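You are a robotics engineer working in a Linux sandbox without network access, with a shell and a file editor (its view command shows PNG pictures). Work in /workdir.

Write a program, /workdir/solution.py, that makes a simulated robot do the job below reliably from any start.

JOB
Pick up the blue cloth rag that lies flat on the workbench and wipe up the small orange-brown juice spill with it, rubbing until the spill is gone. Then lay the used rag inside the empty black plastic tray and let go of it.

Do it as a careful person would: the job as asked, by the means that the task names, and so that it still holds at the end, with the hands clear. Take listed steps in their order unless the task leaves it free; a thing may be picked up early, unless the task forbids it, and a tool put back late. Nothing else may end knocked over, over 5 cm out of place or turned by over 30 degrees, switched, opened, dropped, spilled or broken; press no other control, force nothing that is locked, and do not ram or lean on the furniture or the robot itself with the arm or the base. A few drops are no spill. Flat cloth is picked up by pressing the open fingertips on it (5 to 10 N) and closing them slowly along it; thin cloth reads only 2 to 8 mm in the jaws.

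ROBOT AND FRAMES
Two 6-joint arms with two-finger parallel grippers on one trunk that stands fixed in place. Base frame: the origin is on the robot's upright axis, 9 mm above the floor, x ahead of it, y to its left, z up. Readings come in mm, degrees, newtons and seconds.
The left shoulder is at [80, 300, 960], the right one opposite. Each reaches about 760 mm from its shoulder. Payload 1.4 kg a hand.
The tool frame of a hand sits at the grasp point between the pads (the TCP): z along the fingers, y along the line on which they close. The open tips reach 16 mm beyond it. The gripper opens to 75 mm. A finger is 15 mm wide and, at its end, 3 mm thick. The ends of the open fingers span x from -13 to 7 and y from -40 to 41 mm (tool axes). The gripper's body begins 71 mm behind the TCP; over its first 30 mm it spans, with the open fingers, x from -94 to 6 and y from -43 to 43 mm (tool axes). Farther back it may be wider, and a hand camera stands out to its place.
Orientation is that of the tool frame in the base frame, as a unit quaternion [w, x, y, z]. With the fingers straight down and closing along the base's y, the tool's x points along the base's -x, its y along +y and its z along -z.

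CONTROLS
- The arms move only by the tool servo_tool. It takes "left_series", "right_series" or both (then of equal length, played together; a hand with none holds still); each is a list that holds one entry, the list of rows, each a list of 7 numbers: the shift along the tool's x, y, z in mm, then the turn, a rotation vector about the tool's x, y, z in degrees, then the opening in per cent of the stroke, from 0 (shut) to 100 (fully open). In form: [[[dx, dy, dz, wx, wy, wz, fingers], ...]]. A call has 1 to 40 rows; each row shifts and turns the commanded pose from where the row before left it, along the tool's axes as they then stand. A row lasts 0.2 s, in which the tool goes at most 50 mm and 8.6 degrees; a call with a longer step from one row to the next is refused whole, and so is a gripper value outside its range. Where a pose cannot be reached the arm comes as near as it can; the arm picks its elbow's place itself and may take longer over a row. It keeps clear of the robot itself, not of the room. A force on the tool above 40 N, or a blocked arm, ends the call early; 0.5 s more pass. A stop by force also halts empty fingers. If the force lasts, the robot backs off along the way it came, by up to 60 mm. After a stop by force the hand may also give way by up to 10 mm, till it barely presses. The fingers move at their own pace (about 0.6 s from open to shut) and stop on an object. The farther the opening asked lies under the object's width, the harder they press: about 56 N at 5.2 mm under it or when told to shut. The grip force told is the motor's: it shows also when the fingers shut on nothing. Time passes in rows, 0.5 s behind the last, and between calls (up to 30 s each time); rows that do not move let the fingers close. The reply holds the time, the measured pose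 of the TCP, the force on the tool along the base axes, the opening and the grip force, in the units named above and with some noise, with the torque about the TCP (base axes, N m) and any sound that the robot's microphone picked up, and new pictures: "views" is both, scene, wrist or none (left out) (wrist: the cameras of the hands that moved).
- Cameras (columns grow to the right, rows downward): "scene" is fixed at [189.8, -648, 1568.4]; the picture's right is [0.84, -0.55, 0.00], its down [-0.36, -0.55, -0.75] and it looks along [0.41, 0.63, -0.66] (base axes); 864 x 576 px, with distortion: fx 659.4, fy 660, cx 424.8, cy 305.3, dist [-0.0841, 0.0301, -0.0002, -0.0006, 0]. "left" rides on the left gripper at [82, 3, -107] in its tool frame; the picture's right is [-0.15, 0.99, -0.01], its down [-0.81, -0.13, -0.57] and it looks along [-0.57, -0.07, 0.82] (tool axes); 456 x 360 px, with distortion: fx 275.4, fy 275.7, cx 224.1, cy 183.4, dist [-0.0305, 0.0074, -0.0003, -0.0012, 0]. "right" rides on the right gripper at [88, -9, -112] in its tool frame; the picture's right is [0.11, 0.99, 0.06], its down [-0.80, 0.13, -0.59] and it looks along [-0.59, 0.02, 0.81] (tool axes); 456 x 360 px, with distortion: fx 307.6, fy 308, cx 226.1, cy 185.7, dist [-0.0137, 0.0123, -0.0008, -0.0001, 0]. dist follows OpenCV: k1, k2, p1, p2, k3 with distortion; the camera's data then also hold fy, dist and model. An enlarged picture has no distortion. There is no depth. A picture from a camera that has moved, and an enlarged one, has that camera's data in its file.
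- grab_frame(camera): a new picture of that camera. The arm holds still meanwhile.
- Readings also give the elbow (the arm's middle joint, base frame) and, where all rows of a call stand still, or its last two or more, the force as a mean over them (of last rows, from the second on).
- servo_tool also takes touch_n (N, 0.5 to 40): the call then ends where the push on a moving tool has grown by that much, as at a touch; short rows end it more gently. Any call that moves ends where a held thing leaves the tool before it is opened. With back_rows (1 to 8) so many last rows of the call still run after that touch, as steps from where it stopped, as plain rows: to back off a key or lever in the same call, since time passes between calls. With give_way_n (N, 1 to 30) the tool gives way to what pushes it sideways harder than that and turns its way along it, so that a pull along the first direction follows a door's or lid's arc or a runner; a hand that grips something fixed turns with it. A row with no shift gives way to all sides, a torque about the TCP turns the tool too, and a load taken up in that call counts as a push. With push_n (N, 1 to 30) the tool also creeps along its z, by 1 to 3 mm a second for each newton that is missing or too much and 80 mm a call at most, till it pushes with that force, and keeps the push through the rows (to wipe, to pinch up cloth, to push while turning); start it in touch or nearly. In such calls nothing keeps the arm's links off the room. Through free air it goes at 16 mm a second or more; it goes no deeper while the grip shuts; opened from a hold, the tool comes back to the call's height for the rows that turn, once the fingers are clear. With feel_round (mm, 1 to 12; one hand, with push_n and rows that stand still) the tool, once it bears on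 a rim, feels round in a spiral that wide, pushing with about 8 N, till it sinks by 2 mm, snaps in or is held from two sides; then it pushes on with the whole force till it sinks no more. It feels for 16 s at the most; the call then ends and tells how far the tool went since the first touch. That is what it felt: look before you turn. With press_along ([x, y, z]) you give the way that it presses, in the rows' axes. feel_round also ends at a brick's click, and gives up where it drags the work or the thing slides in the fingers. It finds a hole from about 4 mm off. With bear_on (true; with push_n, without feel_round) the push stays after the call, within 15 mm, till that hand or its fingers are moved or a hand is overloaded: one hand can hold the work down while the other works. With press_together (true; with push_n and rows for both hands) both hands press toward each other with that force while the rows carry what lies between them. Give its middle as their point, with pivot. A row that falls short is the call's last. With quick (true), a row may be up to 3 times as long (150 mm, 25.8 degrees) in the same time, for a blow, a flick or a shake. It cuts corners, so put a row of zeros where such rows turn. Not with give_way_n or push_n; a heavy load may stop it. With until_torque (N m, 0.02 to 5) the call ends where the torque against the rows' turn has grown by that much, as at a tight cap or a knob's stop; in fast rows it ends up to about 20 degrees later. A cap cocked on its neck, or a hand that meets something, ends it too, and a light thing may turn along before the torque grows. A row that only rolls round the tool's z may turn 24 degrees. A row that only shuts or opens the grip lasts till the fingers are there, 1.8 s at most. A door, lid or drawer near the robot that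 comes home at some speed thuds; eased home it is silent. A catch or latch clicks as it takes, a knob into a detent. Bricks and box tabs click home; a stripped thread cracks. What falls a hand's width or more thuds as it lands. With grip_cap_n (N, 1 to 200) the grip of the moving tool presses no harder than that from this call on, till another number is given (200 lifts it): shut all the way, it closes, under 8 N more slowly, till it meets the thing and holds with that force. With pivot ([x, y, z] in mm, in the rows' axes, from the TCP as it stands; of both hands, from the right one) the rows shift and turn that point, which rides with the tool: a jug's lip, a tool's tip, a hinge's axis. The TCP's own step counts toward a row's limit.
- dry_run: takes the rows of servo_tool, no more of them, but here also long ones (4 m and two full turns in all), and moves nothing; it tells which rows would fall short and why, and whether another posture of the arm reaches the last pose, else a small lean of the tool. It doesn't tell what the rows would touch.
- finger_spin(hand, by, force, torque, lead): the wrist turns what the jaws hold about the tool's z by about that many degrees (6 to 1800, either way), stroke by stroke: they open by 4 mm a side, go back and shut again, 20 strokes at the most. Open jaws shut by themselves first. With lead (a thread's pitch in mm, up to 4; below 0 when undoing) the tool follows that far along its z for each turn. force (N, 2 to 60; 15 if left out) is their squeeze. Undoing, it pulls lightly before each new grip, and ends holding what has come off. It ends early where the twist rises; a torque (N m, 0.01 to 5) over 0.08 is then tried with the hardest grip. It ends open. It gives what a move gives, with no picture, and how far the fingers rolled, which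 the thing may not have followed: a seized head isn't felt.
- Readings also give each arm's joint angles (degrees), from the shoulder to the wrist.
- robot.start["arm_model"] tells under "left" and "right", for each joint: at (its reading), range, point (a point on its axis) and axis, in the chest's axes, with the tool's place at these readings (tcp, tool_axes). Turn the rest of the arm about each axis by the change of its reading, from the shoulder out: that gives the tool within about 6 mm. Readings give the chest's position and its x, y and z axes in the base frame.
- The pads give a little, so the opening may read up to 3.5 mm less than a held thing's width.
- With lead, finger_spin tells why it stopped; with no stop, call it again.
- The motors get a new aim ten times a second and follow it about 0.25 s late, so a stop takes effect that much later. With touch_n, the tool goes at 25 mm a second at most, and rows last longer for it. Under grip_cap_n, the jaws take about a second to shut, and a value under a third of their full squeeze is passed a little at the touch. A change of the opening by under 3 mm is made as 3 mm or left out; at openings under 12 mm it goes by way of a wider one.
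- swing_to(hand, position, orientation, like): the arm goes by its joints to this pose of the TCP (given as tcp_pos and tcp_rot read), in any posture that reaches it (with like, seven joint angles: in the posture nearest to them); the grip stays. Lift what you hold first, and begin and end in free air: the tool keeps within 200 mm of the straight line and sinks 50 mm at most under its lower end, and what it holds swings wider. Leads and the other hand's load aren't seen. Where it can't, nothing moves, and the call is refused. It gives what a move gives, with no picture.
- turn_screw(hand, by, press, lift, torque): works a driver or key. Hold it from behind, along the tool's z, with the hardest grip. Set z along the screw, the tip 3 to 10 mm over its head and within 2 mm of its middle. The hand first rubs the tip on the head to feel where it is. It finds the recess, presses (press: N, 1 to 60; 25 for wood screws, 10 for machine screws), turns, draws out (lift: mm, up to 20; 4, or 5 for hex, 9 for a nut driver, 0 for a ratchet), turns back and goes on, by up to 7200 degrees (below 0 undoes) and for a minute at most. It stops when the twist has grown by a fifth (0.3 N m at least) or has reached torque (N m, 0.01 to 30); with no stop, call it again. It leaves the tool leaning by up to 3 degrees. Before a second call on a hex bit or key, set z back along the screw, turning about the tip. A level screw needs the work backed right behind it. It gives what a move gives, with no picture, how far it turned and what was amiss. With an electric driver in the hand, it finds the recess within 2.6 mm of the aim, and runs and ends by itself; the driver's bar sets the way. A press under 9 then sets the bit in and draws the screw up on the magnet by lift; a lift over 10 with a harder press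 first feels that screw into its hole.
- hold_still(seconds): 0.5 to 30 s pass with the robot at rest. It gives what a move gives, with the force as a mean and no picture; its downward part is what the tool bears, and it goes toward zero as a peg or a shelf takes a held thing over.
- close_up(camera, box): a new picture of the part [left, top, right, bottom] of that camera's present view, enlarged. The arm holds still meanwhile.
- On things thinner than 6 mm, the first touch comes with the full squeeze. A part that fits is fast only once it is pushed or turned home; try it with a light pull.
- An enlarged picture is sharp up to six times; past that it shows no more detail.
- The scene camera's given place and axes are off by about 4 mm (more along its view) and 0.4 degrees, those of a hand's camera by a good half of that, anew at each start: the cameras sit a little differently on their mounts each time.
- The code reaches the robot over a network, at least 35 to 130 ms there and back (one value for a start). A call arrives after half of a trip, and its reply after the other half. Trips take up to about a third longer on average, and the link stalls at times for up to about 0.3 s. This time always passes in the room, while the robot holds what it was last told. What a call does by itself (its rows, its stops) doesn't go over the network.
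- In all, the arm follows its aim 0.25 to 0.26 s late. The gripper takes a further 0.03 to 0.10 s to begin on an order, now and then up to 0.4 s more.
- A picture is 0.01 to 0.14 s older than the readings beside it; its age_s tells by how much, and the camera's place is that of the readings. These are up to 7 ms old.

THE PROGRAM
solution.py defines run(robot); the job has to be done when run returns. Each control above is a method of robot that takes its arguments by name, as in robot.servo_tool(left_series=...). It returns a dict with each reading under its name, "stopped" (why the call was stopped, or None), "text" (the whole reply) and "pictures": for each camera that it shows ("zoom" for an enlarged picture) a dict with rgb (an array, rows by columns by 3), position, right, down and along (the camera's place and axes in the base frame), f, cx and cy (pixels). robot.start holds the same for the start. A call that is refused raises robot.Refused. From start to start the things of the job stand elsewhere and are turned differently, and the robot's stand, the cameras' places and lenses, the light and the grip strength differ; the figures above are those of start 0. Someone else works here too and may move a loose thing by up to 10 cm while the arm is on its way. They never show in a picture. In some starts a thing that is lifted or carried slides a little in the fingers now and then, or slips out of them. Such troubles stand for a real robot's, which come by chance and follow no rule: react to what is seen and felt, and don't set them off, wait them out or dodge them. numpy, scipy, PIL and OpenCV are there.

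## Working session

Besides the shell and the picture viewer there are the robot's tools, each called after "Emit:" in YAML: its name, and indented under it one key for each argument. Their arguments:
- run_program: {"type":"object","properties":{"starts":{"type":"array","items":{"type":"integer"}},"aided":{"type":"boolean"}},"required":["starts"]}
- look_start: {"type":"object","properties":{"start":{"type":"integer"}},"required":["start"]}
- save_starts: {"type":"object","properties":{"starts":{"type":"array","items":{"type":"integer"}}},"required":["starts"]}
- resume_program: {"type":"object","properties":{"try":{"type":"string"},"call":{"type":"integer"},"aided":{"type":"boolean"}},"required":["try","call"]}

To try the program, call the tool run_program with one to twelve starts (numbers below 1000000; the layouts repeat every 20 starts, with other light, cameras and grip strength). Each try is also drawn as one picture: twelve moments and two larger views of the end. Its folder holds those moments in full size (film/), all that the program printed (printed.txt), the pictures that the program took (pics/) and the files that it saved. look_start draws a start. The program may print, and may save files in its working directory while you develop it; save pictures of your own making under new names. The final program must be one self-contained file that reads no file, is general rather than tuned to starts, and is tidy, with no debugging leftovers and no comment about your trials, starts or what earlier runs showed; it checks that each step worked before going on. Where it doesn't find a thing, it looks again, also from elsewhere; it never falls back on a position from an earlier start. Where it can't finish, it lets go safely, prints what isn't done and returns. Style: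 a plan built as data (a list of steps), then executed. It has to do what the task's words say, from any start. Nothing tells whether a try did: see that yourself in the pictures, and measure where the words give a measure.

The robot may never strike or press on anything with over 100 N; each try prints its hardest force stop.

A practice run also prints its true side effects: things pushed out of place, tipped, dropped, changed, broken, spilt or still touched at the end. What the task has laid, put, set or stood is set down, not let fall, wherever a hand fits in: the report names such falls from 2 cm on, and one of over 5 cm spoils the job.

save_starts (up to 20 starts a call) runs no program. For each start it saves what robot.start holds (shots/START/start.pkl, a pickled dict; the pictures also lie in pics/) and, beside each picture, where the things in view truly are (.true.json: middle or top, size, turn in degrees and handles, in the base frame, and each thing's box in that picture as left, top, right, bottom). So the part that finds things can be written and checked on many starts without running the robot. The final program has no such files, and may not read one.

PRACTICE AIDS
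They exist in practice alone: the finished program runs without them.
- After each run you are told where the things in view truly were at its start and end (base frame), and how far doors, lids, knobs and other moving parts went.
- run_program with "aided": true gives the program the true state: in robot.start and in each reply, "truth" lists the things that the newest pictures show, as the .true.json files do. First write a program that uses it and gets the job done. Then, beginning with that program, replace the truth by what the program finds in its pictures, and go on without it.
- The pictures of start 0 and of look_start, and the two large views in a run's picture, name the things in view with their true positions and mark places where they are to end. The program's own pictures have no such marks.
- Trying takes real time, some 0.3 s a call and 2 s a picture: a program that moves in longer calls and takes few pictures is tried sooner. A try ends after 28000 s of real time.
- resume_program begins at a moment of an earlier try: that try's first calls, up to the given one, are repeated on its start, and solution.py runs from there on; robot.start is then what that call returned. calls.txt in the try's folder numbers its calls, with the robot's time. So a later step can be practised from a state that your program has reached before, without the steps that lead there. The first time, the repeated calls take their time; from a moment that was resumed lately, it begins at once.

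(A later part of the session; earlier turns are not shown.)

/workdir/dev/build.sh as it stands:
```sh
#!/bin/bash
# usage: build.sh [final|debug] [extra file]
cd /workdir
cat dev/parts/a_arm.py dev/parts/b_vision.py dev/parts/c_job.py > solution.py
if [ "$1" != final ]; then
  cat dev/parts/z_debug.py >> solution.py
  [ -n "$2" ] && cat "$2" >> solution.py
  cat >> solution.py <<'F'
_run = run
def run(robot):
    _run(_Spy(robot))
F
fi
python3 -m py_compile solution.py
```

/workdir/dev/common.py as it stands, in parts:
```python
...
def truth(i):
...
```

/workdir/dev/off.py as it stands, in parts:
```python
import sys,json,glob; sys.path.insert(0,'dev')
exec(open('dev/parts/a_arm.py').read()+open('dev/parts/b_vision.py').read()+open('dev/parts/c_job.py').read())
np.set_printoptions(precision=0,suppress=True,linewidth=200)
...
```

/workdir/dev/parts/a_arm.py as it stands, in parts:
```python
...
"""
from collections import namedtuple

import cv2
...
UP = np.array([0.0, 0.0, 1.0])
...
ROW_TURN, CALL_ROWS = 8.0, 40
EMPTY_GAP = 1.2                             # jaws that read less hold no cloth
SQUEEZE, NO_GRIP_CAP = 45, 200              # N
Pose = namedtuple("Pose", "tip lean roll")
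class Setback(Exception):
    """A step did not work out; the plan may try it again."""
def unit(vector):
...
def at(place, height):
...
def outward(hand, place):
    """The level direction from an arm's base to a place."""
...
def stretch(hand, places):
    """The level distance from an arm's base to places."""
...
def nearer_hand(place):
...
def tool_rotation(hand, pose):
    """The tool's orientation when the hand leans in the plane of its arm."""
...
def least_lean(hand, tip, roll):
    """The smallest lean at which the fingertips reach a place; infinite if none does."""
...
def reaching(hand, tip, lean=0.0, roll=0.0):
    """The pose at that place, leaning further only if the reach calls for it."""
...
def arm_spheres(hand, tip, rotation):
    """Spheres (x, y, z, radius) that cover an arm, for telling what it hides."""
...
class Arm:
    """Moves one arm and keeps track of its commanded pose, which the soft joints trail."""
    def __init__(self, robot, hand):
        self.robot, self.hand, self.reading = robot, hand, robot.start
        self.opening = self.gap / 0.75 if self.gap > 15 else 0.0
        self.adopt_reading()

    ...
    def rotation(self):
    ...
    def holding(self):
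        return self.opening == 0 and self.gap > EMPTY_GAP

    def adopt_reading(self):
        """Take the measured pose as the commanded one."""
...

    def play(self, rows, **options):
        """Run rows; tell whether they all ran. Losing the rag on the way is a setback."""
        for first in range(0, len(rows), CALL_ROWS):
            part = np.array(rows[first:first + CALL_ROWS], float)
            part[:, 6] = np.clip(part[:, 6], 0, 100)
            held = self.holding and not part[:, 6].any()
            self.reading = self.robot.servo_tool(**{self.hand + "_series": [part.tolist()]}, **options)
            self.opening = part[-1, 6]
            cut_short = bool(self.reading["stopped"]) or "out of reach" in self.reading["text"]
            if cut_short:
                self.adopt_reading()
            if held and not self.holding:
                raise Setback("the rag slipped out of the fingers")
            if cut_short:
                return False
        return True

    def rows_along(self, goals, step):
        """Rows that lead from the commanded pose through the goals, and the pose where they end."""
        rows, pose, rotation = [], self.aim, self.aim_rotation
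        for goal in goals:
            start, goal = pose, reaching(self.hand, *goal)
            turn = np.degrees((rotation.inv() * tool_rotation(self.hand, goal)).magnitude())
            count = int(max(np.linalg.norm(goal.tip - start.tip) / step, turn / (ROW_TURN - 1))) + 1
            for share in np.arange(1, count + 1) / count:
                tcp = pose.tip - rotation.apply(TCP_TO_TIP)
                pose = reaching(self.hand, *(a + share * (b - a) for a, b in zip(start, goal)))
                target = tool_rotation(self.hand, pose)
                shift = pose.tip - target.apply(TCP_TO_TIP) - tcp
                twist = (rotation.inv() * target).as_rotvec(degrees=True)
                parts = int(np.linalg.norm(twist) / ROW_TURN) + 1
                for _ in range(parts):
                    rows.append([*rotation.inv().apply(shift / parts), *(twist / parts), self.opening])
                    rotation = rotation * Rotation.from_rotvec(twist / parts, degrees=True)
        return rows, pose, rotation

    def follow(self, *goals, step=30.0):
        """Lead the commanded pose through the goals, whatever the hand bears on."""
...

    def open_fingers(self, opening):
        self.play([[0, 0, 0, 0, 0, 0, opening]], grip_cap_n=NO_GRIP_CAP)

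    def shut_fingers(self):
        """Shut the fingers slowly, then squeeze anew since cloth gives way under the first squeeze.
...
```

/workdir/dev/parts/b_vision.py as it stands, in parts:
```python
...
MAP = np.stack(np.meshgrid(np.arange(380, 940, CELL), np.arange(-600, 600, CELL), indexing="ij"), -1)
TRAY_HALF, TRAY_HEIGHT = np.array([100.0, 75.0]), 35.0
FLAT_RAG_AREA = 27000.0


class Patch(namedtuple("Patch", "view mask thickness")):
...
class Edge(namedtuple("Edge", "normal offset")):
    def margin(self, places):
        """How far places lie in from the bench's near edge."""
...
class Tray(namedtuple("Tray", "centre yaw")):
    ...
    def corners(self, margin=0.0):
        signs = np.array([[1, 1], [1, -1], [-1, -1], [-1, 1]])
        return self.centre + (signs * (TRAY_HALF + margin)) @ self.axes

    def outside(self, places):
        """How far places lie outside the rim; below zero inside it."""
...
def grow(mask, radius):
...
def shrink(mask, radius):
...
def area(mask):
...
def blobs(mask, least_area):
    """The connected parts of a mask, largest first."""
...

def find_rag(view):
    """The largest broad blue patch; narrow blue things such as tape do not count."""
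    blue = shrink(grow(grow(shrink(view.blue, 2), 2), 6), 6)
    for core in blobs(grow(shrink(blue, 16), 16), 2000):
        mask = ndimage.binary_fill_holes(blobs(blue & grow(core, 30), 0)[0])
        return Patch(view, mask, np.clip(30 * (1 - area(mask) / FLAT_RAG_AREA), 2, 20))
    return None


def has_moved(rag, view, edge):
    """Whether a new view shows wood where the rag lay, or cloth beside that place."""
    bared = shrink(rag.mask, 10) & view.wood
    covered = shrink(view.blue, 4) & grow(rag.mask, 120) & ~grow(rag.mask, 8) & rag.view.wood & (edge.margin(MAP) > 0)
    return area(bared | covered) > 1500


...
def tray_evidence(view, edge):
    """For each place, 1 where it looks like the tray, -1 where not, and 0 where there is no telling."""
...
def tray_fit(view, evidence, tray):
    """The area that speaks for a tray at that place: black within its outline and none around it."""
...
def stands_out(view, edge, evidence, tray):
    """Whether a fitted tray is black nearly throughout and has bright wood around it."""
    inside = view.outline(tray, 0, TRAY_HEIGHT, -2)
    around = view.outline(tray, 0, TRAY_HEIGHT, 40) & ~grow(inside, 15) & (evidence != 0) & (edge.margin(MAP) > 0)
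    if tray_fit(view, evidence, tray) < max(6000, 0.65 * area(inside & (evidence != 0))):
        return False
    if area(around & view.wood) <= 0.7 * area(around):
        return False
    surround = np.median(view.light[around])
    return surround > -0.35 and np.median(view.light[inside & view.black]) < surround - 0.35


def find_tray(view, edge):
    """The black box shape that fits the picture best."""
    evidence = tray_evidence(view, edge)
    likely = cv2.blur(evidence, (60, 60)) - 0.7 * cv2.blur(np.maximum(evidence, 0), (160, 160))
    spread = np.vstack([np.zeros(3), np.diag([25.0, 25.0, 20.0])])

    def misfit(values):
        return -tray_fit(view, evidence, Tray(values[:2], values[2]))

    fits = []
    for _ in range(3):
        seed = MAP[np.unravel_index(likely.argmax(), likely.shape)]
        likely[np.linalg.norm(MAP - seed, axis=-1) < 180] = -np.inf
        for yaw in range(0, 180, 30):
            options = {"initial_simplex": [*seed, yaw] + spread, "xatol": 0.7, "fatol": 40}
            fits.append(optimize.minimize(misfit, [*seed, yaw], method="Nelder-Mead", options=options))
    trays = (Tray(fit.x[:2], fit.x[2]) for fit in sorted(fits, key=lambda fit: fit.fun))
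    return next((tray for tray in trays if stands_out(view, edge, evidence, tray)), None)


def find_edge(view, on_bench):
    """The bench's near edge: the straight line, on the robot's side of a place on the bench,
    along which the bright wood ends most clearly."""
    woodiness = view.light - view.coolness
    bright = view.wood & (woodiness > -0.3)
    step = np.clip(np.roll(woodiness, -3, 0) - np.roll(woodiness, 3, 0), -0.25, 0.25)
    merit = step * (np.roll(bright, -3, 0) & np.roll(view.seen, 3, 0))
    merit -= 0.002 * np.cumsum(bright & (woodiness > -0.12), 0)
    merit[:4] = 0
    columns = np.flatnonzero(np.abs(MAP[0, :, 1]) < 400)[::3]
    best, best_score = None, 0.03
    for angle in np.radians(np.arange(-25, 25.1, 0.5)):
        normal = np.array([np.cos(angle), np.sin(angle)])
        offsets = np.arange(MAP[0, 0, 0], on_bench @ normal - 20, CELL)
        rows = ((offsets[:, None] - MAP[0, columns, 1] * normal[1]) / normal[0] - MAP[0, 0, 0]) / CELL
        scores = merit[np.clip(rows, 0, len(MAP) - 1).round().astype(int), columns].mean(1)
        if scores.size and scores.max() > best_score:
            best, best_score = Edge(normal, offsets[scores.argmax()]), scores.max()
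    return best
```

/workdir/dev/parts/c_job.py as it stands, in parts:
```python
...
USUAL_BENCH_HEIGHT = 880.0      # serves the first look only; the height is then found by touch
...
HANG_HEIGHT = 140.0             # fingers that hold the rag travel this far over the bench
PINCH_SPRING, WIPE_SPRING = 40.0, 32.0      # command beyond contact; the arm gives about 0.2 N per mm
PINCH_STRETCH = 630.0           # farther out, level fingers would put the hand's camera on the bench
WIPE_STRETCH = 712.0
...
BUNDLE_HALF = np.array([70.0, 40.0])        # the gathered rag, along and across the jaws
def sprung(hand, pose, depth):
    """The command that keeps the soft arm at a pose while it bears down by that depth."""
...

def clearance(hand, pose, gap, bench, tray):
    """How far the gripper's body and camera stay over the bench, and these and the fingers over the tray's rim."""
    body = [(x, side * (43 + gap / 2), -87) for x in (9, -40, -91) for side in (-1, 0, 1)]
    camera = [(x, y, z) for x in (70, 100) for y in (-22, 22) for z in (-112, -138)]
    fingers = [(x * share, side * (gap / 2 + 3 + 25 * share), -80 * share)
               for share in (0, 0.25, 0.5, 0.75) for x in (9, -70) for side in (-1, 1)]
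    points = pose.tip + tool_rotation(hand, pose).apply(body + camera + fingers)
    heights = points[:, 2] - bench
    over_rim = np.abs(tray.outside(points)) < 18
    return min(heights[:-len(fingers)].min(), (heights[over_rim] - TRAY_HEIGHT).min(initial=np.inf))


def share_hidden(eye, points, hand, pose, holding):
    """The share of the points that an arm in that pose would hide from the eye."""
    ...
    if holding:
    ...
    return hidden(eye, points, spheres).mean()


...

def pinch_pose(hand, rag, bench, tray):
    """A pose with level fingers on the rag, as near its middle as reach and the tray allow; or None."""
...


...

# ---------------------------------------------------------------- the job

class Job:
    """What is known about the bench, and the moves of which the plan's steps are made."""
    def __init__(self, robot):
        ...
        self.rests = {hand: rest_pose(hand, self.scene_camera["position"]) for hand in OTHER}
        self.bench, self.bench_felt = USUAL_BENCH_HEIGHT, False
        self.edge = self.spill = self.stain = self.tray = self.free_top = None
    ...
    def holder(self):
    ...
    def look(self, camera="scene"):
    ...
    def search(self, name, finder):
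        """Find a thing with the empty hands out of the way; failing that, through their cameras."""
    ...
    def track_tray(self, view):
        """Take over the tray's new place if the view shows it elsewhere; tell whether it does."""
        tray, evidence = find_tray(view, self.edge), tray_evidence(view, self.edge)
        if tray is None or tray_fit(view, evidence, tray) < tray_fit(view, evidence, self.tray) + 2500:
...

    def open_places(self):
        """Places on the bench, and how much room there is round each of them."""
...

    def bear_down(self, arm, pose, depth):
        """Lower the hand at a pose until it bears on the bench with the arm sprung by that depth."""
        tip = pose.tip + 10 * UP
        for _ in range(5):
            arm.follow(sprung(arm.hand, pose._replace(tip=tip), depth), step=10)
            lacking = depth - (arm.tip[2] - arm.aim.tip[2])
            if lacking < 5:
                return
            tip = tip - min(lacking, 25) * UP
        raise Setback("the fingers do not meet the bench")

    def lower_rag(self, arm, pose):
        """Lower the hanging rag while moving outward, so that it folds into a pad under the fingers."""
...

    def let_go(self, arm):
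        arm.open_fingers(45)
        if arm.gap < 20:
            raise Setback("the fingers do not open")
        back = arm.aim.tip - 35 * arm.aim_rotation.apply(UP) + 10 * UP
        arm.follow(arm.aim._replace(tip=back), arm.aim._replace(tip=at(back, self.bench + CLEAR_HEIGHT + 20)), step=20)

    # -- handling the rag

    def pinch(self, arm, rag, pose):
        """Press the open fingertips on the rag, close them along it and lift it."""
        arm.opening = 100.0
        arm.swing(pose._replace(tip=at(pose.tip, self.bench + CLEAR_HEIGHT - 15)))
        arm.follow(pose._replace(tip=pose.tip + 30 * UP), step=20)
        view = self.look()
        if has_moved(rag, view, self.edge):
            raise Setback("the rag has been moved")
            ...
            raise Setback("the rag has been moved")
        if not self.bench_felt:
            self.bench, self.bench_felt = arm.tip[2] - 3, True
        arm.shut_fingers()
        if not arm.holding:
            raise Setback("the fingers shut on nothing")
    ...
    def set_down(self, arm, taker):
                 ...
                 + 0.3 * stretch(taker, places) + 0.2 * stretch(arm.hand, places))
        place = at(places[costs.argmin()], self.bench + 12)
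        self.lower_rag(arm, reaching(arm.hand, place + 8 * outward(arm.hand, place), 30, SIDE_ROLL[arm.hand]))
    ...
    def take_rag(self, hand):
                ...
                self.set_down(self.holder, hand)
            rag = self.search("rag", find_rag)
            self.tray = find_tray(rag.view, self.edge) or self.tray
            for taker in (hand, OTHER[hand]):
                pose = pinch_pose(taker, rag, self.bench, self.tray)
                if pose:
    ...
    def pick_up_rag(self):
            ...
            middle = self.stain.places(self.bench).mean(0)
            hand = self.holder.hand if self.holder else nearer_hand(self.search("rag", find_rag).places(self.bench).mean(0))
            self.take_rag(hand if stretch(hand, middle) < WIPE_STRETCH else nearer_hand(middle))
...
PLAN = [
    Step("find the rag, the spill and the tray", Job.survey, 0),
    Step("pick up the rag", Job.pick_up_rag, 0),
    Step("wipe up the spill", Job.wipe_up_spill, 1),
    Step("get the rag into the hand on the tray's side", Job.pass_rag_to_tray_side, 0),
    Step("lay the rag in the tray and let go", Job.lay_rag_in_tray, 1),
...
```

View /workdir/dev/m.png

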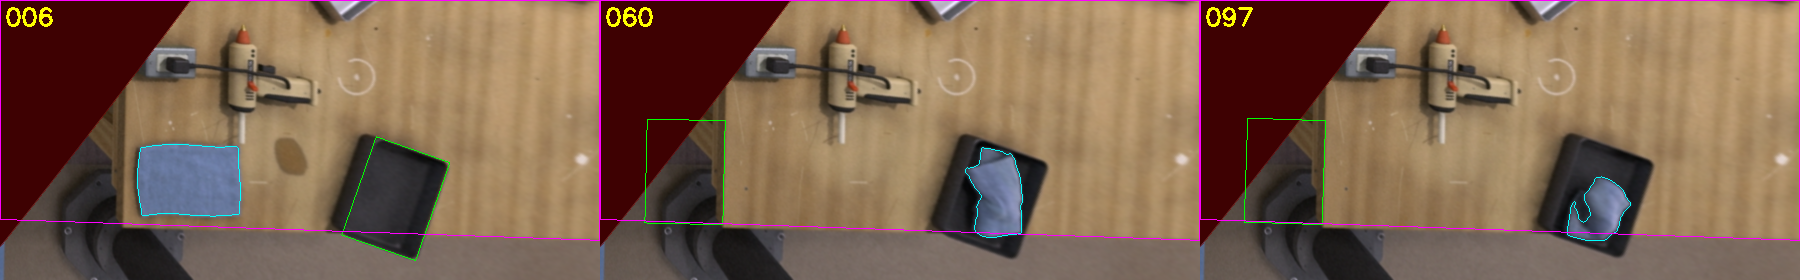

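```bash
cd /workdir && python3 - <<'E'
def sub(s, old, new):
    assert s.count(old) == 1, (s.count(old), old)
    return s.replace(old, new)
def between(s, a, b, new):
    i = s.index(a); j = s.index(b, i) if b else len(s)
    return s[:i] + new + s[j:]

p='dev/parts/a_arm.py'; s=open(p).read()
s=sub(s,'from collections import namedtuple\n','import re\nfrom collections import namedtuple\n')
s=sub(s,'''        return self.opening == 0 and self.gap > EMPTY_GAP
''','''        return self.opening == 0 and self.gap > EMPTY_GAP and self.reading[self.hand + "_finger_force"] > 3
''')
s=between(s,'    def play(self','    def rows_along','''    def play(self, rows, **options):
        """Run rows; tell whether they all ran. Losing the rag on the way is a setback."""
        rows = np.array(rows, float).tolist()
        while rows:
            part = rows[:CALL_ROWS]
            held = self.holding and not any(row[6] for row in part)
            self.reading = self.robot.servo_tool(**{self.hand + "_series": [part]}, **options)
            fell_short = re.search(r"out of reach.*?row (\\d+)", self.reading["text"])
            rows = rows[int(fell_short.group(1)) if fell_short else CALL_ROWS:]
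            self.opening = part[-1][6]
            if self.reading["stopped"]:
                self.adopt_reading()
            if held and not self.holding:
                raise Setback("the rag slipped out of the fingers")
            if self.reading["stopped"]:
                return False
        return True

''')
s=between(s,'    def open_fingers',None,'''    def set_fingers(self, opening):
        self.play([[0, 0, 0, 0, 0, 0, opening]], grip_cap_n=NO_GRIP_CAP)

    def gather(self):
        """Shut the fingers slowly, then squeeze anew since cloth gives way under the first squeeze.
        The hand creeps by a hair meanwhile, so that the fingers run on without a halt at each row."""
        openings = np.linspace(self.opening, 0, 14)[1:]
        rows = [[0, 0, 0.1 * (-1) ** index, 0, 0, 0, opening] for index, opening in enumerate(openings)]
        self.play(rows, grip_cap_n=NO_GRIP_CAP)
        self.play(np.zeros((2, 7)), grip_cap_n=SQUEEZE)
''')
s=sub(s,'''self.opening = self.gap / 0.75 if self.gap > 15 else 0.0''','''self.opening = 100.0 if self.gap > 25 else 0.0''')
open(p,'w').write(s)

p='dev/parts/b_vision.py'; s=open(p).read()
s=between(s,'def find_rag','def has_moved','''def find_rag(view, edge=None):
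    """The largest broad blue patch on the bench; narrow blue things such as tape do not count."""
    blue = shrink(grow(grow(shrink(view.blue, 2), 2), 6), 6)
    for core in blobs(grow(shrink(blue, 16), 16), 2000):
        if edge is None or edge.margin(MAP[core]).max() > 0:
            mask = ndimage.binary_fill_holes(blobs(blue & grow(core, 30), 0)[0])
            return Patch(view, mask, np.clip(30 * (1 - area(mask) / FLAT_RAG_AREA), 2, 20))
    return None


''')
s=between(s,'def find_tray','def find_edge','''def find_tray(view, edge, known=None):
    """The black box shape that fits the picture best. Near a known tray, a part of it will do."""
    evidence = tray_evidence(view, edge)
    likely = cv2.blur(evidence, (60, 60)) - 0.7 * cv2.blur(np.maximum(evidence, 0), (160, 160))
    centre, radius, least_fit = (known.centre, 140, 6000) if known else (MAP[0, 0], np.inf, 18000)
    likely[np.linalg.norm(MAP - centre, axis=-1) > radius] = -np.inf
    spread = np.vstack([np.zeros(3), np.diag([25.0, 25.0, 20.0])])

    def misfit(values):
        return -tray_fit(view, evidence, Tray(values[:2], values[2]))

    fits = []
    for _ in range(3):
        seed = MAP[np.unravel_index(likely.argmax(), likely.shape)]
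        likely[np.linalg.norm(MAP - seed, axis=-1) < min(radius / 2, 180)] = -np.inf
        for yaw in range(0, 180, 30):
            options = {"initial_simplex": [*seed, yaw] + spread, "xatol": 0.7, "fatol": 40}
            fit = optimize.minimize(misfit, [*seed, yaw], method="Nelder-Mead", options=options)
            if -fit.fun > least_fit and np.linalg.norm(fit.x[:2] - centre) < radius:
                fits.append(fit)
    trays = (Tray(fit.x[:2], fit.x[2]) for fit in sorted(fits, key=lambda fit: fit.fun))
    return next((tray for tray in trays if stands_out(view, edge, evidence, tray)), None)


''')
s=sub(s,'< max(6000, 0.65 * area(inside & (evidence != 0))):','< 0.65 * area(inside & (evidence != 0)):')
open(p,'w').write(s)

p='dev/parts/c_job.py'; s=open(p).read()
s=between(s,'def clearance','def share_hidden','''def spread(hand, pose):
    """The pose in which the open fingers come no lower than the shut ones did."""
    return pose._replace(tip=pose.tip + 30 * abs(tool_rotation(hand, pose).as_matrix()[2, 1]) * UP)


def clearance(hand, pose, gap, bench, tray):
    """How far the gripper's body and camera stay over the bench, and these and the jaws over the tray's rim."""
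    body = [(x, side * (43 + gap / 2), -87) for x in (9, -40, -91) for side in (-1, 0, 1)]
    camera = [(x, y, z) for x in (70, 105) for y in (-26, 26) for z in (-106, -138)]
    jaws = [(x * share, side * (gap / 2 + 3 + 25 * share), -80 * share)
            for share in (0, 0.25, 0.5, 0.75) for x in (9, -70) for side in (-1, -0.5, 0, 0.5, 1)]
    points = pose.tip + tool_rotation(hand, pose).apply(body + camera + jaws)
    heights = points[:, 2] - bench
    over_rim = np.abs(tray.outside(points)) < 18
    return min(heights[:-len(jaws)].min(), (heights[over_rim] - TRAY_HEIGHT).min(initial=np.inf))


''')
s=between(s,'def pinch_pose','# ---------------------------------------------------------------- the job','''def pinch_pose(hand, rag, bench, edge, tray):
    """A pose with level fingertips on the rag, as near its middle as reach, edge and tray allow; or None."""
    middle = rag.places(bench).mean(0)
    places = rag._replace(mask=shrink(rag.mask, 12)).places(bench)[::9]
    off_middle = np.linalg.norm(places - middle, axis=1)
    leeway = 70 if tray.outside(middle) < 90 or edge.margin(middle) < 40 else 35
    usable = (stretch(hand, places) <= PINCH_STRETCH) & (off_middle < leeway)
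    for place in places[usable][np.argsort(off_middle[usable])]:
        for roll in (0, 30, -30, 60, -60, 90, -90):
            pose = reaching(hand, at(place, bench + 0.7 * rag.thickness), 10, roll)
            fingertips = pose.tip + tool_rotation(hand, pose).apply([[0, 41, 0], [0, -41, 0]])
            level = np.ptp(fingertips[:, 2]) < rag.thickness
            if level and edge.margin(fingertips).min() > 12 and clearance(hand, pose, 75, bench, tray) > 3:
                return pose
    return None


def laying_pose(hand, bench, tray):
    """The pose in which the held rag comes to lie best inside the tray, with the hand low but clear of the rim."""
    out = outward(hand, tray.centre)
    best, best_cost = None, np.inf
    for roll in np.arange(-90.0, 91.0, 15.0):
        for short in (0, 10, 20, 30, 45, 60):
            place = at(tray.centre, bench) - short * out
            if np.isinf(least_lean(hand, place + (HANG_HEIGHT + 20) * UP - 10 * out, roll)):
                continue
            for height in range(24, 75, 4):
                pose = Pose(place + height * UP, max(least_lean(hand, place + height * UP, roll), 10), roll)
                if np.isinf(pose.lean) or clearance(hand, pose, 12, bench, tray) < 10:
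                    continue
                if clearance(hand, spread(hand, pose), 75, bench, tray) < 5:
                    continue
                along = unit(np.cross(tool_rotation(hand, pose).as_matrix()[:, 1], UP))[:2]
                sides = np.array([along, [-along[1], along[0]]]) * BUNDLE_HALF[:, None]
                overhang = tray.outside(place[:2] + CORNER_SIGNS @ sides).max()
                cost = overhang + 0.7 * height + 0.3 * short + 0.1 * abs(roll) + 0.2 * pose.lean
                if cost < best_cost:
                    best, best_cost = pose, cost
                break
    if best is None:
        raise Setback("the tray is out of reach")
    return best


''')
s=sub(s,'self.bench, self.bench_felt = USUAL_BENCH_HEIGHT, False','self.bench = USUAL_BENCH_HEIGHT')
s=sub(s,'tray, evidence = find_tray(view, self.edge), tray_evidence','tray, evidence = find_tray(view, self.edge, self.tray), tray_evidence')
s=between(s,'    def bear_down','    def lower_rag','''    def bear_down(self, arm, pose, depth):
        """Lower the hand at a pose until it bears on the bench with the arm sprung by that depth."""
        tip = pose.tip + 10 * UP
        while tip[2] > self.bench - 30:
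            arm.follow(sprung(arm.hand, pose._replace(tip=tip), depth), step=10)
            lacking = depth - (arm.tip[2] - arm.aim.tip[2])
            if lacking < 5:
                return
            tip = tip - min(lacking, 20) * UP
        raise Setback("the fingers do not meet the bench")

''')
s=between(s,'    def let_go','    # -- handling the rag','''    def let_go(self, arm):
        """Open the fingers wide and draw them out of the rag, then shut them to feel that they are empty."""
        arm.set_fingers(40)
        for opening in (70.0, 100.0):
            arm.opening = opening
            arm.follow(arm.aim._replace(tip=(arm.aim.tip + spread(arm.hand, arm.aim).tip) / 2))
        if arm.gap < 60:
            raise Setback("the fingers do not open")
        back = arm.aim.tip - 30 * arm.aim_rotation.apply(UP) + 15 * UP
        arm.follow(arm.aim._replace(tip=back), arm.aim._replace(tip=at(back, self.bench + HANG_HEIGHT)), step=18)
        arm.set_fingers(0)
        if arm.holding:
            raise Setback("the rag clings to the fingers")
        arm.opening = 100.0

''')
s=sub(s,'''        if not self.bench_felt:
            self.bench, self.bench_felt = arm.tip[2] - 3, True
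        arm.shut_fingers()
''','''        self.bench = arm.tip[2] - PRESSED_CLOTH
        arm.gather()
''')
s=sub(s,'PINCH_STRETCH = 630.0 ','PRESSED_CLOTH = 6.0             # fingertips that bear on the rag are this far over the bench\nPINCH_STRETCH = 630.0 ')
s=sub(s,'self.bench + 12)','self.bench + 16)')
s=sub(s,'''            rag = self.search("rag", find_rag)
            self.tray = find_tray(rag.view, self.edge) or self.tray
''','''            rag = self.locate_rag()
''')
s=sub(s,'pinch_pose(taker, rag, self.bench, self.tray)','pinch_pose(taker, rag, self.bench, self.edge, self.tray)')
s=sub(s,'''    def open_places(self):''','''    def locate_rag(self):
        rag = self.search("rag", lambda view: find_rag(view, self.edge))
        self.track_tray(rag.view)
        return rag

    def open_places(self):''')
s=sub(s,'nearer_hand(self.search("rag", find_rag).places','nearer_hand(self.locate_rag().places')
s=sub(s,'''        rag = self.search("rag", find_rag)
        self.track_tray(rag.view)
        inside''','''        rag = self.locate_rag()
        inside''')
open(p,'w').write(s)
p='dev/parts/b_vision.py'; s=open(p).read()
s=sub(s,'''        signs = np.array([[1, 1], [1, -1], [-1, -1], [-1, 1]])
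        return self.centre + (signs *''','''        return self.centre + (CORNER_SIGNS *''')
s=sub(s,'FLAT_RAG_AREA = 27000.0\n','FLAT_RAG_AREA = 27000.0\nCORNER_SIGNS = np.array([[1, 1], [1, -1], [-1, -1], [-1, 1]])\n')
open(p,'w').write(s)
E
cat > dev/parts/z_debug.py <<'E'


import pickle as _pickle, sys as _sys, builtins as _b
np.set_printoptions(suppress=True, precision=1)
_lines = []; _views = []
def _log(*a): _lines.append(' '.join(str(x) for x in a))
def print(*a):
    _log(*a); _b.print(*a)
def _who(n=5):
    f = _sys._getframe(2); out = []
    while f and len(out) < n - 1:
        if f.f_code.co_name not in ('follow', 'run', '_run', 'execute', '<lambda>', '<module>', '_run_code', '_run_module_as_main'): out.append(f.f_code.co_name)
        f = f.f_back
    return '<'.join(out)
class _Spy:
    def __init__(s, robot):
        s._r = robot; s.start = robot.start; s.Refused = robot.Refused; s.n = 0
    def __getattr__(s, name):
        f = getattr(s._r, name)
        def g(**kw):
            out = f(**kw); s.n += 1
            return out
        return g
_play = Arm.play
def _logplay(s, rows, **kw):
    aim = s.aim
    try:
        return _play(s, rows, **kw)
    finally:
        L = s.reading; h = s.hand
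        _log(f"#{s.robot.n} t={L['clock']:.0f} {h[0]} {_who(4)} n={len(rows)} aim={aim.tip.round()} {aim.lean:.0f}/{aim.roll:.0f} off={(s.tip-aim.tip).round()} F={np.round(L[h+'_wrist_force'])} gap={s.gap} gf={L[h+'_finger_force']}")
        extra = [l for l in L['text'].split('\n') if not l.startswith(('left_','right_','clock','chest','left joints','right joints'))]
        if extra: print(f"#{s.robot.n}", _who(3), extra)
Arm.play = _logplay
_view_of = Job.view_of
def _logview(s, picture):
    spheres = np.vstack([arm_spheres(arm.hand, arm.tip, arm.rotation) for arm in s.arms.values()])
    p = dict(picture); p['rgb'] = cv2.imencode('.png', picture['rgb'])[1]
    _views.append(dict(n=s.robot.n, who=_who(), picture=p, bench=s.bench, spheres=spheres, edge=s.edge and tuple(s.edge), tray=s.tray and tuple(s.tray), tips={h: (a.tip, a.rotation.as_matrix()) for h, a in s.arms.items()}))
    _log(f"#{s.robot.n} VIEW {len(_views)-1} {_who()}")
    return _view_of(s, picture)
Job.view_of = _logview
_survey = Job.survey
def _logsurvey(s):
    _survey(s)
    _log('SURVEY spill', s.spill.places(s.bench).mean(0), area(s.spill.mask), 'tray', s.tray.centre, round(s.tray.yaw), 'edge', s.edge.normal, s.edge.offset)
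PLAN[0] = PLAN[0]._replace(action=_logsurvey)
_find_rag = find_rag
def find_rag(view, *a):
    r = _find_rag(view, *a)
    _log('RAG', *((r.places(view.height).mean(0), area(r.mask)) if r else [None]))
    return r
_find_remains = find_remains
def find_remains(view, spill):
    r = _find_remains(view, spill)
    (print if r else _log)('REMAINS', *((r.places(view.height).mean(0), area(r.mask)) if r else [None]))
    return r
_track = Job.track_tray
def _logtrack(s, view, *a):
    old = s.tray
    r = _track(s, view, *a)
    if r: print(f'#{s.robot.n} TRAY', old.centre, round(old.yaw), '->', s.tray.centre, round(s.tray.yaw), _who(3))
    if _sys._getframe(1).f_code.co_name == 'lay_rag_in_tray' and _WRIST: s.look(s.holder.hand)
    return r
Job.track_tray = _logtrack
_WRIST = True
def _finish():
    open('log.txt', 'w').write('\n'.join(_lines) + '\n'); _pickle.dump(_views, open('views.pkl', 'wb'))
E
python3 - <<'E'
s=open('/workdir/dev/build.sh').read()
s=s.replace("    _run(_Spy(robot))\n","    try:\n        _run(_Spy(robot))\n    finally:\n        _finish()\n")
open('/workdir/dev/build.sh','w').write(s)
E
cat > /tmp/t.py <<'E'
exec(open('dev/off.py').read())
from common import truth
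import time
for i in range(20):
    T=truth(i); t=Tray(T['tray'][:2],T['yaw']); t0=time.time()
    p=laying_pose('right',T['z'],t); print(i,int(stretch('right',t.centre)),p.tip-at(t.centre,T['z']),p.lean,p.roll,'%.1fs'%(time.time()-t0))
E
python3 /tmp/t.py; dev/build.sh debug
```

```text
0 645 [ 0.  0. 24.] 42.5 -15.0 0.0s
1 736 [ 0.  0. 44.] 61.0 75.0 0.1s
2 635 [ 0.  0. 24.] 35.0 75.0 0.0s
3 572 [ 0.  0. 24.] 28.0 -15.0 0.0s
4 603 [ 0.  0. 24.] 32.0 45.0 0.0s
5 485 [ 0.  0. 24.] 10 -90.0 0.0s
6 670 [ 0.  0. 28.] 43.0 -75.0 0.0s
7 532 [ 0.  0. 24.] 13.5 -75.0 0.0s
8 619 [ 0.  0. 24.] 38.0 0.0 0.0s
9 515 [ 0.  0. 24.] 10.5 -60.0 0.0s
10 630 [ 0.  0. 24.] 33.5 75.0 0.0s
11 692 [ 0.  0. 36.] 55.0 0.0 0.0s
12 642 [ 0.  0. 24.] 42.0 -30.0 0.0s
13 527 [ 0.  0. 24.] 17.5 -30.0 0.0s
14 550 [ 0.  0. 24.] 21.5 45.0 0.0s
15 597 [ 0.  0. 24.] 32.0 30.0 0.0s
16 523 [ 0.  0. 24.] 10 90.0 0.0s
17 527 [ 0.  0. 24.] 18.0 30.0 0.0s
18 526 [ 0.  0. 24.] 17.5 30.0 0.0s
19 485 [ 0.  0. 24.] 10 -15.0 0.0s
```

```bash
cd /workdir && cat > dev/ed.py <<'E'
def sub(s, old, new):
    assert s.count(old) == 1, (s.count(old), old)
    return s.replace(old, new)
def between(s, a, b, new):
    i = s.index(a); j = s.index(b, i) if b else len(s)
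    return s[:i] + new + s[j:]
A,B,C='/workdir/dev/parts/a_arm.py','/workdir/dev/parts/b_vision.py','/workdir/dev/parts/c_job.py'
E
python3 - <<'E'
exec(open('/workdir/dev/ed.py').read())
s=open(C).read()
s=sub(s,'''        for opening in (70.0, 100.0):
            arm.opening = opening
            arm.follow(arm.aim._replace(tip=(arm.aim.tip + spread(arm.hand, arm.aim).tip) / 2))
''','''        arm.opening = 100.0
        arm.follow(spread(arm.hand, arm.aim))
        arm.set_fingers(100)
''')
open(C,'w').write(s)
E
dev/build.sh debug
```

```text
(no output)
```

Emit:
run_program:
  starts: [9,19,52,38,21,31,5,7,8,10,14,15]

```text
start 9: the program ran to its end; ended at 113 s after 56 calls; force stops 0; side effects: none; picture: runs/016_start9/film.png
truly, at the start (base frame, mm): shop rag middle [621.0, 195.0, 874.0], its own corners [[552.0, 93.0, 874.0], [690.0, 97.0, 874.0], [686.0, 293.0, 875.0], [549.0, 290.0, 876.0]], 100% lying open; primer tray middle [575.0, -285.0, 889.0], turned -112.0 degrees
truly, at the end (base frame, mm): shop rag middle [568.0, -270.0, 895.0], its own corners [[571.0, -215.0, 878.0], [563.0, -345.0, 882.0], [588.0, -277.0, 892.0], [594.0, -199.0, 878.0]], 36% lying open; primer tray middle [575.0, -285.0, 889.0], turned -112.0 degrees
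truly, parts that move: glue gun switch turns from -25 (shut) to 25 (open) degrees: -25 at the start, -25 to -25 on the way, -25 at the end; glue gun trigger slides from 0 (shut) to 12 (open) mm: -0 at the start, -0 to -0 on the way, -0 at the end
#42 gather<pinch ['stopped in row 2 (right hand): the held thing left the tool; the commanded pose is now the measured one']
Done: the spill is wiped up and the rag lies in the tray.

start 19: the program ran to its end; ended at 115 s after 56 calls; force stops 0; side effects: none; picture: runs/016_start19/film.png
truly, at the start (base frame, mm): shop rag middle [604.0, 149.0, 879.0], its own corners [[526.0, 54.0, 878.0], [664.0, 45.0, 878.0], [678.0, 241.0, 879.0], [541.0, 250.0, 880.0]], 100% lying open; primer tray middle [545.0, -303.0, 893.0], turned -159.0 degrees
truly, at the end (base frame, mm): shop rag middle [553.0, -289.0, 894.0], its own corners [[573.0, -244.0, 882.0], [497.0, -300.0, 891.0], [540.0, -295.0, 883.0], [625.0, -259.0, 882.0]], 36% lying open; primer tray middle [545.0, -303.0, 893.0], turned -159.0 degrees
truly, parts that move: glue gun switch turns from -25 (shut) to 25 (open) degrees: -25 at the start, -25 to -25 on the way, -25 at the end; glue gun trigger slides from 0 (shut) to 12 (open) mm: -0 at the start, -0 to -0 on the way, -0 at the end
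#42 gather<pinch ['stopped in row 10 (right hand): the held thing left the tool; the commanded pose is now the measured one']
Done: the spill is wiped up and the rag lies in the tray.

start 52: the program ran to its end; ended at 121 s after 58 calls; force stops 0; side effects: none; picture: runs/016_start52/film.png
truly, at the start (base frame, mm): shop rag middle [576.0, 225.0, 886.0], its own corners [[510.0, 121.0, 886.0], [648.0, 129.0, 886.0], [637.0, 325.0, 887.0], [500.0, 317.0, 888.0]], 100% lying open; primer tray middle [700.0, -240.0, 901.0], turned -147.0 degrees; glue gun switch middle [775.0, 138.0, 936.0], turned to -25.0 degrees (shut -25.0, open 25.0); glue gun plug middle [813.0, 285.0, 934.0], turned 1.0 degrees; hot glue gun middle [776.0, 74.0, 905.0], turned 1.0 degrees; glue gun cord middle [791.0, 118.0, 927.0]
truly, at the end (base frame, mm): shop rag middle [677.0, -242.0, 903.0], its own corners [[652.0, -238.0, 890.0], [622.0, -256.0, 890.0], [654.0, -288.0, 902.0], [723.0, -178.0, 891.0]], 37% lying open; primer tray middle [700.0, -240.0, 901.0], turned -147.0 degrees
truly, parts that move: glue gun switch turns from -25 (shut) to 25 (open) degrees: -25 at the start, -25 to -25 on the way, -25 at the end; glue gun trigger slides from 0 (shut) to 12 (open) mm: -0 at the start, -0 to -0 on the way, -0 at the end; cordless drill trigger slides from 0 (shut) to 8 (open) mm: -0 at the start, -0 to -0 on the way, -0 at the end
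#45 TRAY [ 715.9 -221.5] 213 -> [ 692.6 -240. ] 212 lay_rag_in_tray
Done: the spill is wiped up and the rag lies in the tray.

start 38: the program ran to its end; ended at 108 s after 57 calls; force stops 0; side effects: none; picture: runs/016_start38/film.png
truly, at the start (base frame, mm): shop rag middle [587.0, 231.0, 883.0], its own corners [[518.0, 129.0, 883.0], [656.0, 132.0, 883.0], [653.0, 328.0, 883.0], [515.0, 326.0, 885.0]], 100% lying open; primer tray middle [565.0, -150.0, 897.0], turned 160.0 degrees; glue gun switch middle [783.0, 135.0, 933.0], turned to -25.0 degrees (shut -25.0, open 25.0); glue gun plug middle [827.0, 281.0, 930.0], turned -1.0 degrees; hot glue gun middle [781.0, 71.0, 902.0], turned -1.0 degrees; glue gun cord middle [798.0, 114.0, 924.0]
truly, at the end (base frame, mm): shop rag middle [566.0, -149.0, 897.0], its own corners [[622.0, -193.0, 887.0], [491.0, -168.0, 897.0], [534.0, -168.0, 887.0], [656.0, -169.0, 887.0]], 49% lying open; primer tray middle [565.0, -150.0, 897.0], turned 160.0 degrees
truly, parts that move: glue gun switch turns from -25 (shut) to 25 (open) degrees: -25 at the start, -25 to -25 on the way, -25 at the end; glue gun trigger slides from 0 (shut) to 12 (open) mm: -0 at the start, -0 to -0 on the way, -0 at the end
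Done: the spill is wiped up and the rag lies in the tray.

start 21: the program ran to its end; ended at 118 s after 56 calls; force stops 0; side effects: none; picture: runs/016_start21/film.png
truly, at the start (base frame, mm): shop rag middle [595.0, 272.0, 879.0], its own corners [[540.0, 162.0, 879.0], [677.0, 183.0, 878.0], [647.0, 378.0, 879.0], [511.0, 356.0, 880.0]], 100% lying open; primer tray middle [784.0, -167.0, 893.0], turned -59.0 degrees; glue gun switch middle [802.0, 204.0, 928.0], turned to -25.0 degrees (shut -25.0, open 25.0); glue gun plug middle [826.0, 354.0, 926.0], turned 6.0 degrees; hot glue gun middle [809.0, 140.0, 898.0], turned 6.0 degrees; glue gun cord middle [820.0, 186.0, 919.0]
truly, at the end (base frame, mm): shop rag middle [766.0, -195.0, 897.0], its own corners [[816.0, -171.0, 883.0], [753.0, -130.0, 883.0], [790.0, -163.0, 882.0], [767.0, -237.0, 882.0]], 35% lying open; primer tray middle [783.0, -167.0, 893.0], turned -58.0 degrees
truly, parts that move: glue gun switch turns from -25 (shut) to 25 (open) degrees: -25 at the start, -25 to -25 on the way, -25 at the end; glue gun trigger slides from 0 (shut) to 12 (open) mm: -0 at the start, -0 to -0 on the way, -0 at the end
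#42 gather<pinch ['stopped in row 10 (right hand): the held thing left the tool; the commanded pose is now the measured one']
Done: the spill is wiped up and the rag lies in the tray.

start 31: the program ran to its end; ended at 110 s after 57 calls; force stops 0; side effects: none; picture: runs/016_start31/film.png
truly, at the start (base frame, mm): shop rag middle [580.0, 293.0, 879.0], its own corners [[526.0, 183.0, 879.0], [662.0, 205.0, 879.0], [632.0, 399.0, 879.0], [496.0, 377.0, 881.0]], 100% lying open; primer tray middle [745.0, -199.0, 893.0], turned 1.0 degrees; glue gun switch middle [787.0, 226.0, 929.0], turned to -25.0 degrees (shut -25.0, open 25.0); hot glue gun middle [795.0, 163.0, 898.0], turned 7.0 degrees; glue gun cord middle [805.0, 208.0, 920.0]; glue gun plug middle [810.0, 377.0, 926.0], turned 7.0 degrees; glue gun trigger middle [823.0, 183.0, 898.0], slid to -0.0 (shut 0.0, open 12.0)
truly, at the end (base frame, mm): shop rag middle [747.0, -210.0, 894.0], its own corners [[805.0, -224.0, 892.0], [670.0, -211.0, 896.0], [706.0, -215.0, 883.0], [834.0, -225.0, 883.0]], 43% lying open; primer tray middle [745.0, -199.0, 893.0], turned 1.0 degrees; glue gun switch middle [787.0, 226.0, 929.0], turned to -25.0 degrees (shut -25.0, open 25.0)
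truly, parts that move: glue gun switch turns from -25 (shut) to 25 (open) degrees: -25 at the start, -25 to -25 on the way, -25 at the end; glue gun trigger slides from 0 (shut) to 12 (open) mm: -0 at the start, -0 to -0 on the way, -0 at the end
#14 gather<pinch ['stopped in row 12 (left hand): the held thing left the tool; the commanded pose is now the measured one']
#42 gather<pinch ['stopped in row 10 (right hand): the held thing left the tool; the commanded pose is now the measured one']
Done: the spill is wiped up and the rag lies in the tray.

start 5: the program ran to its end; ended at 115 s after 55 calls; force stops 0; side effects: none; picture: runs/016_start5/film.png
truly, at the start (base frame, mm): shop rag middle [573.0, 192.0, 886.0], its own corners [[498.0, 95.0, 886.0], [635.0, 90.0, 886.0], [644.0, 286.0, 886.0], [507.0, 291.0, 888.0]], 100% lying open; primer tray middle [545.0, -293.0, 900.0], turned -84.0 degrees; hot glue gun middle [757.0, 22.0, 905.0], turned -5.0 degrees; glue gun cord middle [777.0, 64.0, 927.0]
truly, at the end (base frame, mm): shop rag middle [549.0, -282.0, 901.0], its own corners [[513.0, -217.0, 890.0], [549.0, -339.0, 910.0], [552.0, -329.0, 913.0], [541.0, -209.0, 890.0]], 41% lying open; primer tray middle [545.0, -293.0, 900.0], turned -84.0 degrees
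truly, parts that move: glue gun trigger slides from 0 (shut) to 12 (open) mm: -0 at the start, -0 to -0 on the way, -0 at the end; glue gun switch turns from -25 (shut) to 25 (open) degrees: -25 at the start, -25 to -25 on the way, -25 at the end
Done: the spill is wiped up and the rag lies in the tray.

start 7: the program ran to its end; ended at 243 s after 169 calls; force stops 0; side effects: bench rag on the floor; picture: runs/016_start7/film.png
truly, at the start (base frame, mm): shop rag middle [547.0, 192.0, 892.0], its own corners [[484.0, 87.0, 891.0], [621.0, 97.0, 891.0], [608.0, 293.0, 892.0], [470.0, 283.0, 893.0]], 100% lying open; primer tray middle [592.0, -305.0, 906.0], turned 81.0 degrees; glue gun plug middle [784.0, 256.0, 939.0], turned 2.0 degrees; glue gun switch middle [748.0, 107.0, 941.0], turned to -25.0 degrees (shut -25.0, open 25.0); hot glue gun middle [750.0, 43.0, 910.0], turned 2.0 degrees; glue gun cord middle [764.0, 88.0, 932.0]
truly, at the end (base frame, mm): shop rag middle [735.0, 455.0, 21.0], its own corners [[686.0, 518.0, 23.0], [774.0, 414.0, 25.0], [803.0, 415.0, 11.0], [717.0, 500.0, 13.0]], 47% lying open; primer tray middle [592.0, -305.0, 906.0], turned 81.0 degrees; glue gun plug middle [784.0, 256.0, 939.0], turned 2.0 degrees; glue gun switch middle [748.0, 107.0, 941.0], turned to -25.0 degrees (shut -25.0, open 25.0)
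truly, parts that move: glue gun switch turns from -25 (shut) to 25 (open) degrees: -25 at the start, -25 to -25 on the way, -25 at the end; glue gun trigger slides from 0 (shut) to 12 (open) mm: -0 at the start, -0 to -0 on the way, -0 at the end
#26 TRAY [830.6 438.3] 92 -> [851.1 404.6] 3 lay_rag_in_tray
Setback while trying to end with the spill gone, the rag in the tray and the hands clear: the rag is not to be seen
Setback while trying to get the rag into the hand on the tray's side: the rag is not to be seen
Setback while trying to get the rag into the hand on the tray's side: the rag is not to be seen
Setback while trying to get the rag into the hand on the tray's side: the rag is not to be seen
Setback while trying to get the rag into the hand on the tray's side: the rag is not to be seen
Setback while trying to get the rag into the hand on the tray's side: the rag is not to be seen
Setback while trying to get the rag into the hand on the tray's side: the rag is not to be seen
Setback while trying to get the rag into the hand on the tray's side: the rag is not to be seen
Setback while trying to get the rag into the hand on the tray's side: the rag is not to be seen
Setback while trying to get the rag into the hand on the tray's side: the rag is not to be seen
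Setback while trying to get the rag into the hand on the tray's side: the rag is not to be seen
Not done: get the rag into the hand on the tray's side; lay the rag in the tray and let go; end with the spill gone, the rag in the tray and the hands clear

start 8: the program ran to its end; ended at 113 s after 57 calls; force stops 0; side effects: none; picture: runs/016_start8/film.png
truly, at the start (base frame, mm): shop rag middle [585.0, 222.0, 881.0], its own corners [[519.0, 118.0, 881.0], [657.0, 126.0, 881.0], [647.0, 323.0, 881.0], [509.0, 315.0, 883.0]], 100% lying open; primer tray middle [672.0, -202.0, 895.0], turned -167.0 degrees; glue gun switch middle [784.0, 135.0, 931.0], turned to -25.0 degrees (shut -25.0, open 25.0); glue gun plug middle [822.0, 282.0, 928.0], turned 1.0 degrees; hot glue gun middle [785.0, 71.0, 900.0], turned 1.0 degrees; glue gun cord middle [800.0, 114.0, 922.0]
truly, at the end (base frame, mm): shop rag middle [678.0, -199.0, 901.0], its own corners [[686.0, -159.0, 885.0], [630.0, -220.0, 895.0], [668.0, -204.0, 884.0], [725.0, -167.0, 885.0]], 33% lying open; primer tray middle [672.0, -202.0, 895.0], turned -167.0 degrees
truly, parts that move: glue gun switch turns from -25 (shut) to 25 (open) degrees: -25 at the start, -25 to -25 on the way, -25 at the end; glue gun trigger slides from 0 (shut) to 12 (open) mm: -0 at the start, -0 to -0 on the way, -0 at the end
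Done: the spill is wiped up and the rag lies in the tray.

start 10: the program ran to its end; ended at 115 s after 56 calls; force stops 0; side effects: none; picture: runs/016_start10/film.png
truly, at the start (base frame, mm): shop rag middle [585.0, 306.0, 884.0], its own corners [[526.0, 199.0, 884.0], [663.0, 214.0, 884.0], [642.0, 410.0, 884.0], [505.0, 394.0, 886.0]], 100% lying open; primer tray middle [684.0, -210.0, 898.0], turned 115.0 degrees; glue gun switch middle [789.0, 229.0, 934.0], turned to -25.0 degrees (shut -25.0, open 25.0); hot glue gun middle [794.0, 166.0, 903.0], turned 4.0 degrees; glue gun cord middle [806.0, 210.0, 925.0]; glue gun plug middle [819.0, 379.0, 931.0], turned 4.0 degrees; glue gun trigger middle [823.0, 184.0, 903.0], slid to -0.0 (shut 0.0, open 12.0)
truly, at the end (base frame, mm): shop rag middle [682.0, -217.0, 894.0], its own corners [[766.0, -220.0, 888.0], [667.0, -129.0, 888.0], [664.0, -150.0, 888.0], [755.0, -252.0, 888.0]], 56% lying open; primer tray middle [684.0, -210.0, 898.0], turned 115.0 degrees; glue gun switch middle [789.0, 229.0, 934.0], turned to -25.0 degrees (shut -25.0, open 25.0)
truly, parts that move: glue gun switch turns from -25 (shut) to 25 (open) degrees: -25 at the start, -25 to -25 on the way, -25 at the end; glue gun trigger slides from 0 (shut) to 12 (open) mm: -0 at the start, -0 to -0 on the way, -0 at the end
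Done: the spill is wiped up and the rag lies in the tray.

start 14: the program ran to its end; ended at 102 s after 55 calls; force stops 0; side effects: none; picture: runs/016_start14/film.png
truly, at the start (base frame, mm): shop rag middle [602.0, 213.0, 889.0], its own corners [[541.0, 106.0, 889.0], [678.0, 119.0, 889.0], [661.0, 315.0, 890.0], [523.0, 302.0, 891.0]], 100% lying open; primer tray middle [610.0, -316.0, 904.0], turned -55.0 degrees; glue gun switch middle [804.0, 132.0, 939.0], turned to -25.0 degrees (shut -25.0, open 25.0); glue gun plug middle [837.0, 281.0, 937.0], turned 3.0 degrees
truly, at the end (base frame, mm): shop rag middle [617.0, -297.0, 904.0], its own corners [[661.0, -352.0, 897.0], [586.0, -239.0, 915.0], [614.0, -271.0, 899.0], [631.0, -384.0, 893.0]], 44% lying open; primer tray middle [610.0, -316.0, 904.0], turned -55.0 degrees
truly, parts that move: glue gun switch turns from -25 (shut) to 25 (open) degrees: -25 at the start, -25 to -25 on the way, -25 at the end; glue gun trigger slides from 0 (shut) to 12 (open) mm: -0 at the start, -0 to -0 on the way, -0 at the end
#25 TRAY [ 605.2 -305.4] 124 -> [ 610.3 -307.9] 125 set_down<take_rag
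Done: the spill is wiped up and the rag lies in the tray.

start 15: the program ran to its end; ended at 151 s after 84 calls; force stops 0; side effects: none; picture: runs/016_start15/film.png
truly, at the start (base frame, mm): shop rag middle [609.0, 227.0, 884.0], its own corners [[535.0, 128.0, 884.0], [673.0, 125.0, 884.0], [679.0, 321.0, 885.0], [541.0, 325.0, 886.0]], 100% lying open; primer tray middle [656.0, -263.0, 899.0], turned -19.0 degrees; glue gun switch middle [800.0, 123.0, 934.0], turned to -25.0 degrees (shut -25.0, open 25.0)
truly, at the end (base frame, mm): shop rag middle [678.0, -272.0, 904.0], its own corners [[738.0, -216.0, 889.0], [623.0, -254.0, 896.0], [665.0, -270.0, 915.0], [745.0, -329.0, 889.0]], 42% lying open; primer tray middle [671.0, -262.0, 899.0], turned -19.0 degrees
truly, parts that move: glue gun switch turns from -25 (shut) to 25 (open) degrees: -25 at the start, -25 to -25 on the way, -25 at the end; glue gun trigger slides from 0 (shut) to 12 (open) mm: -0 at the start, -0 to -0 on the way, -0 at the end
#13 TRAY [ 670.  -311.7] 153 -> [ 651.3 -264.5] 161 locate_rag<pick_up_rag
Setback while trying to get the rag into the hand on the tray's side: the fingers shut on nothing
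Setback while trying to get the rag into the hand on the tray's side: the fingers shut on nothing
#66 TRAY [ 651.3 -264.5] 161 -> [ 665.  -266.2] -18 pinch<take_rag
Done: the spill is wiped up and the rag lies in the tray.
```

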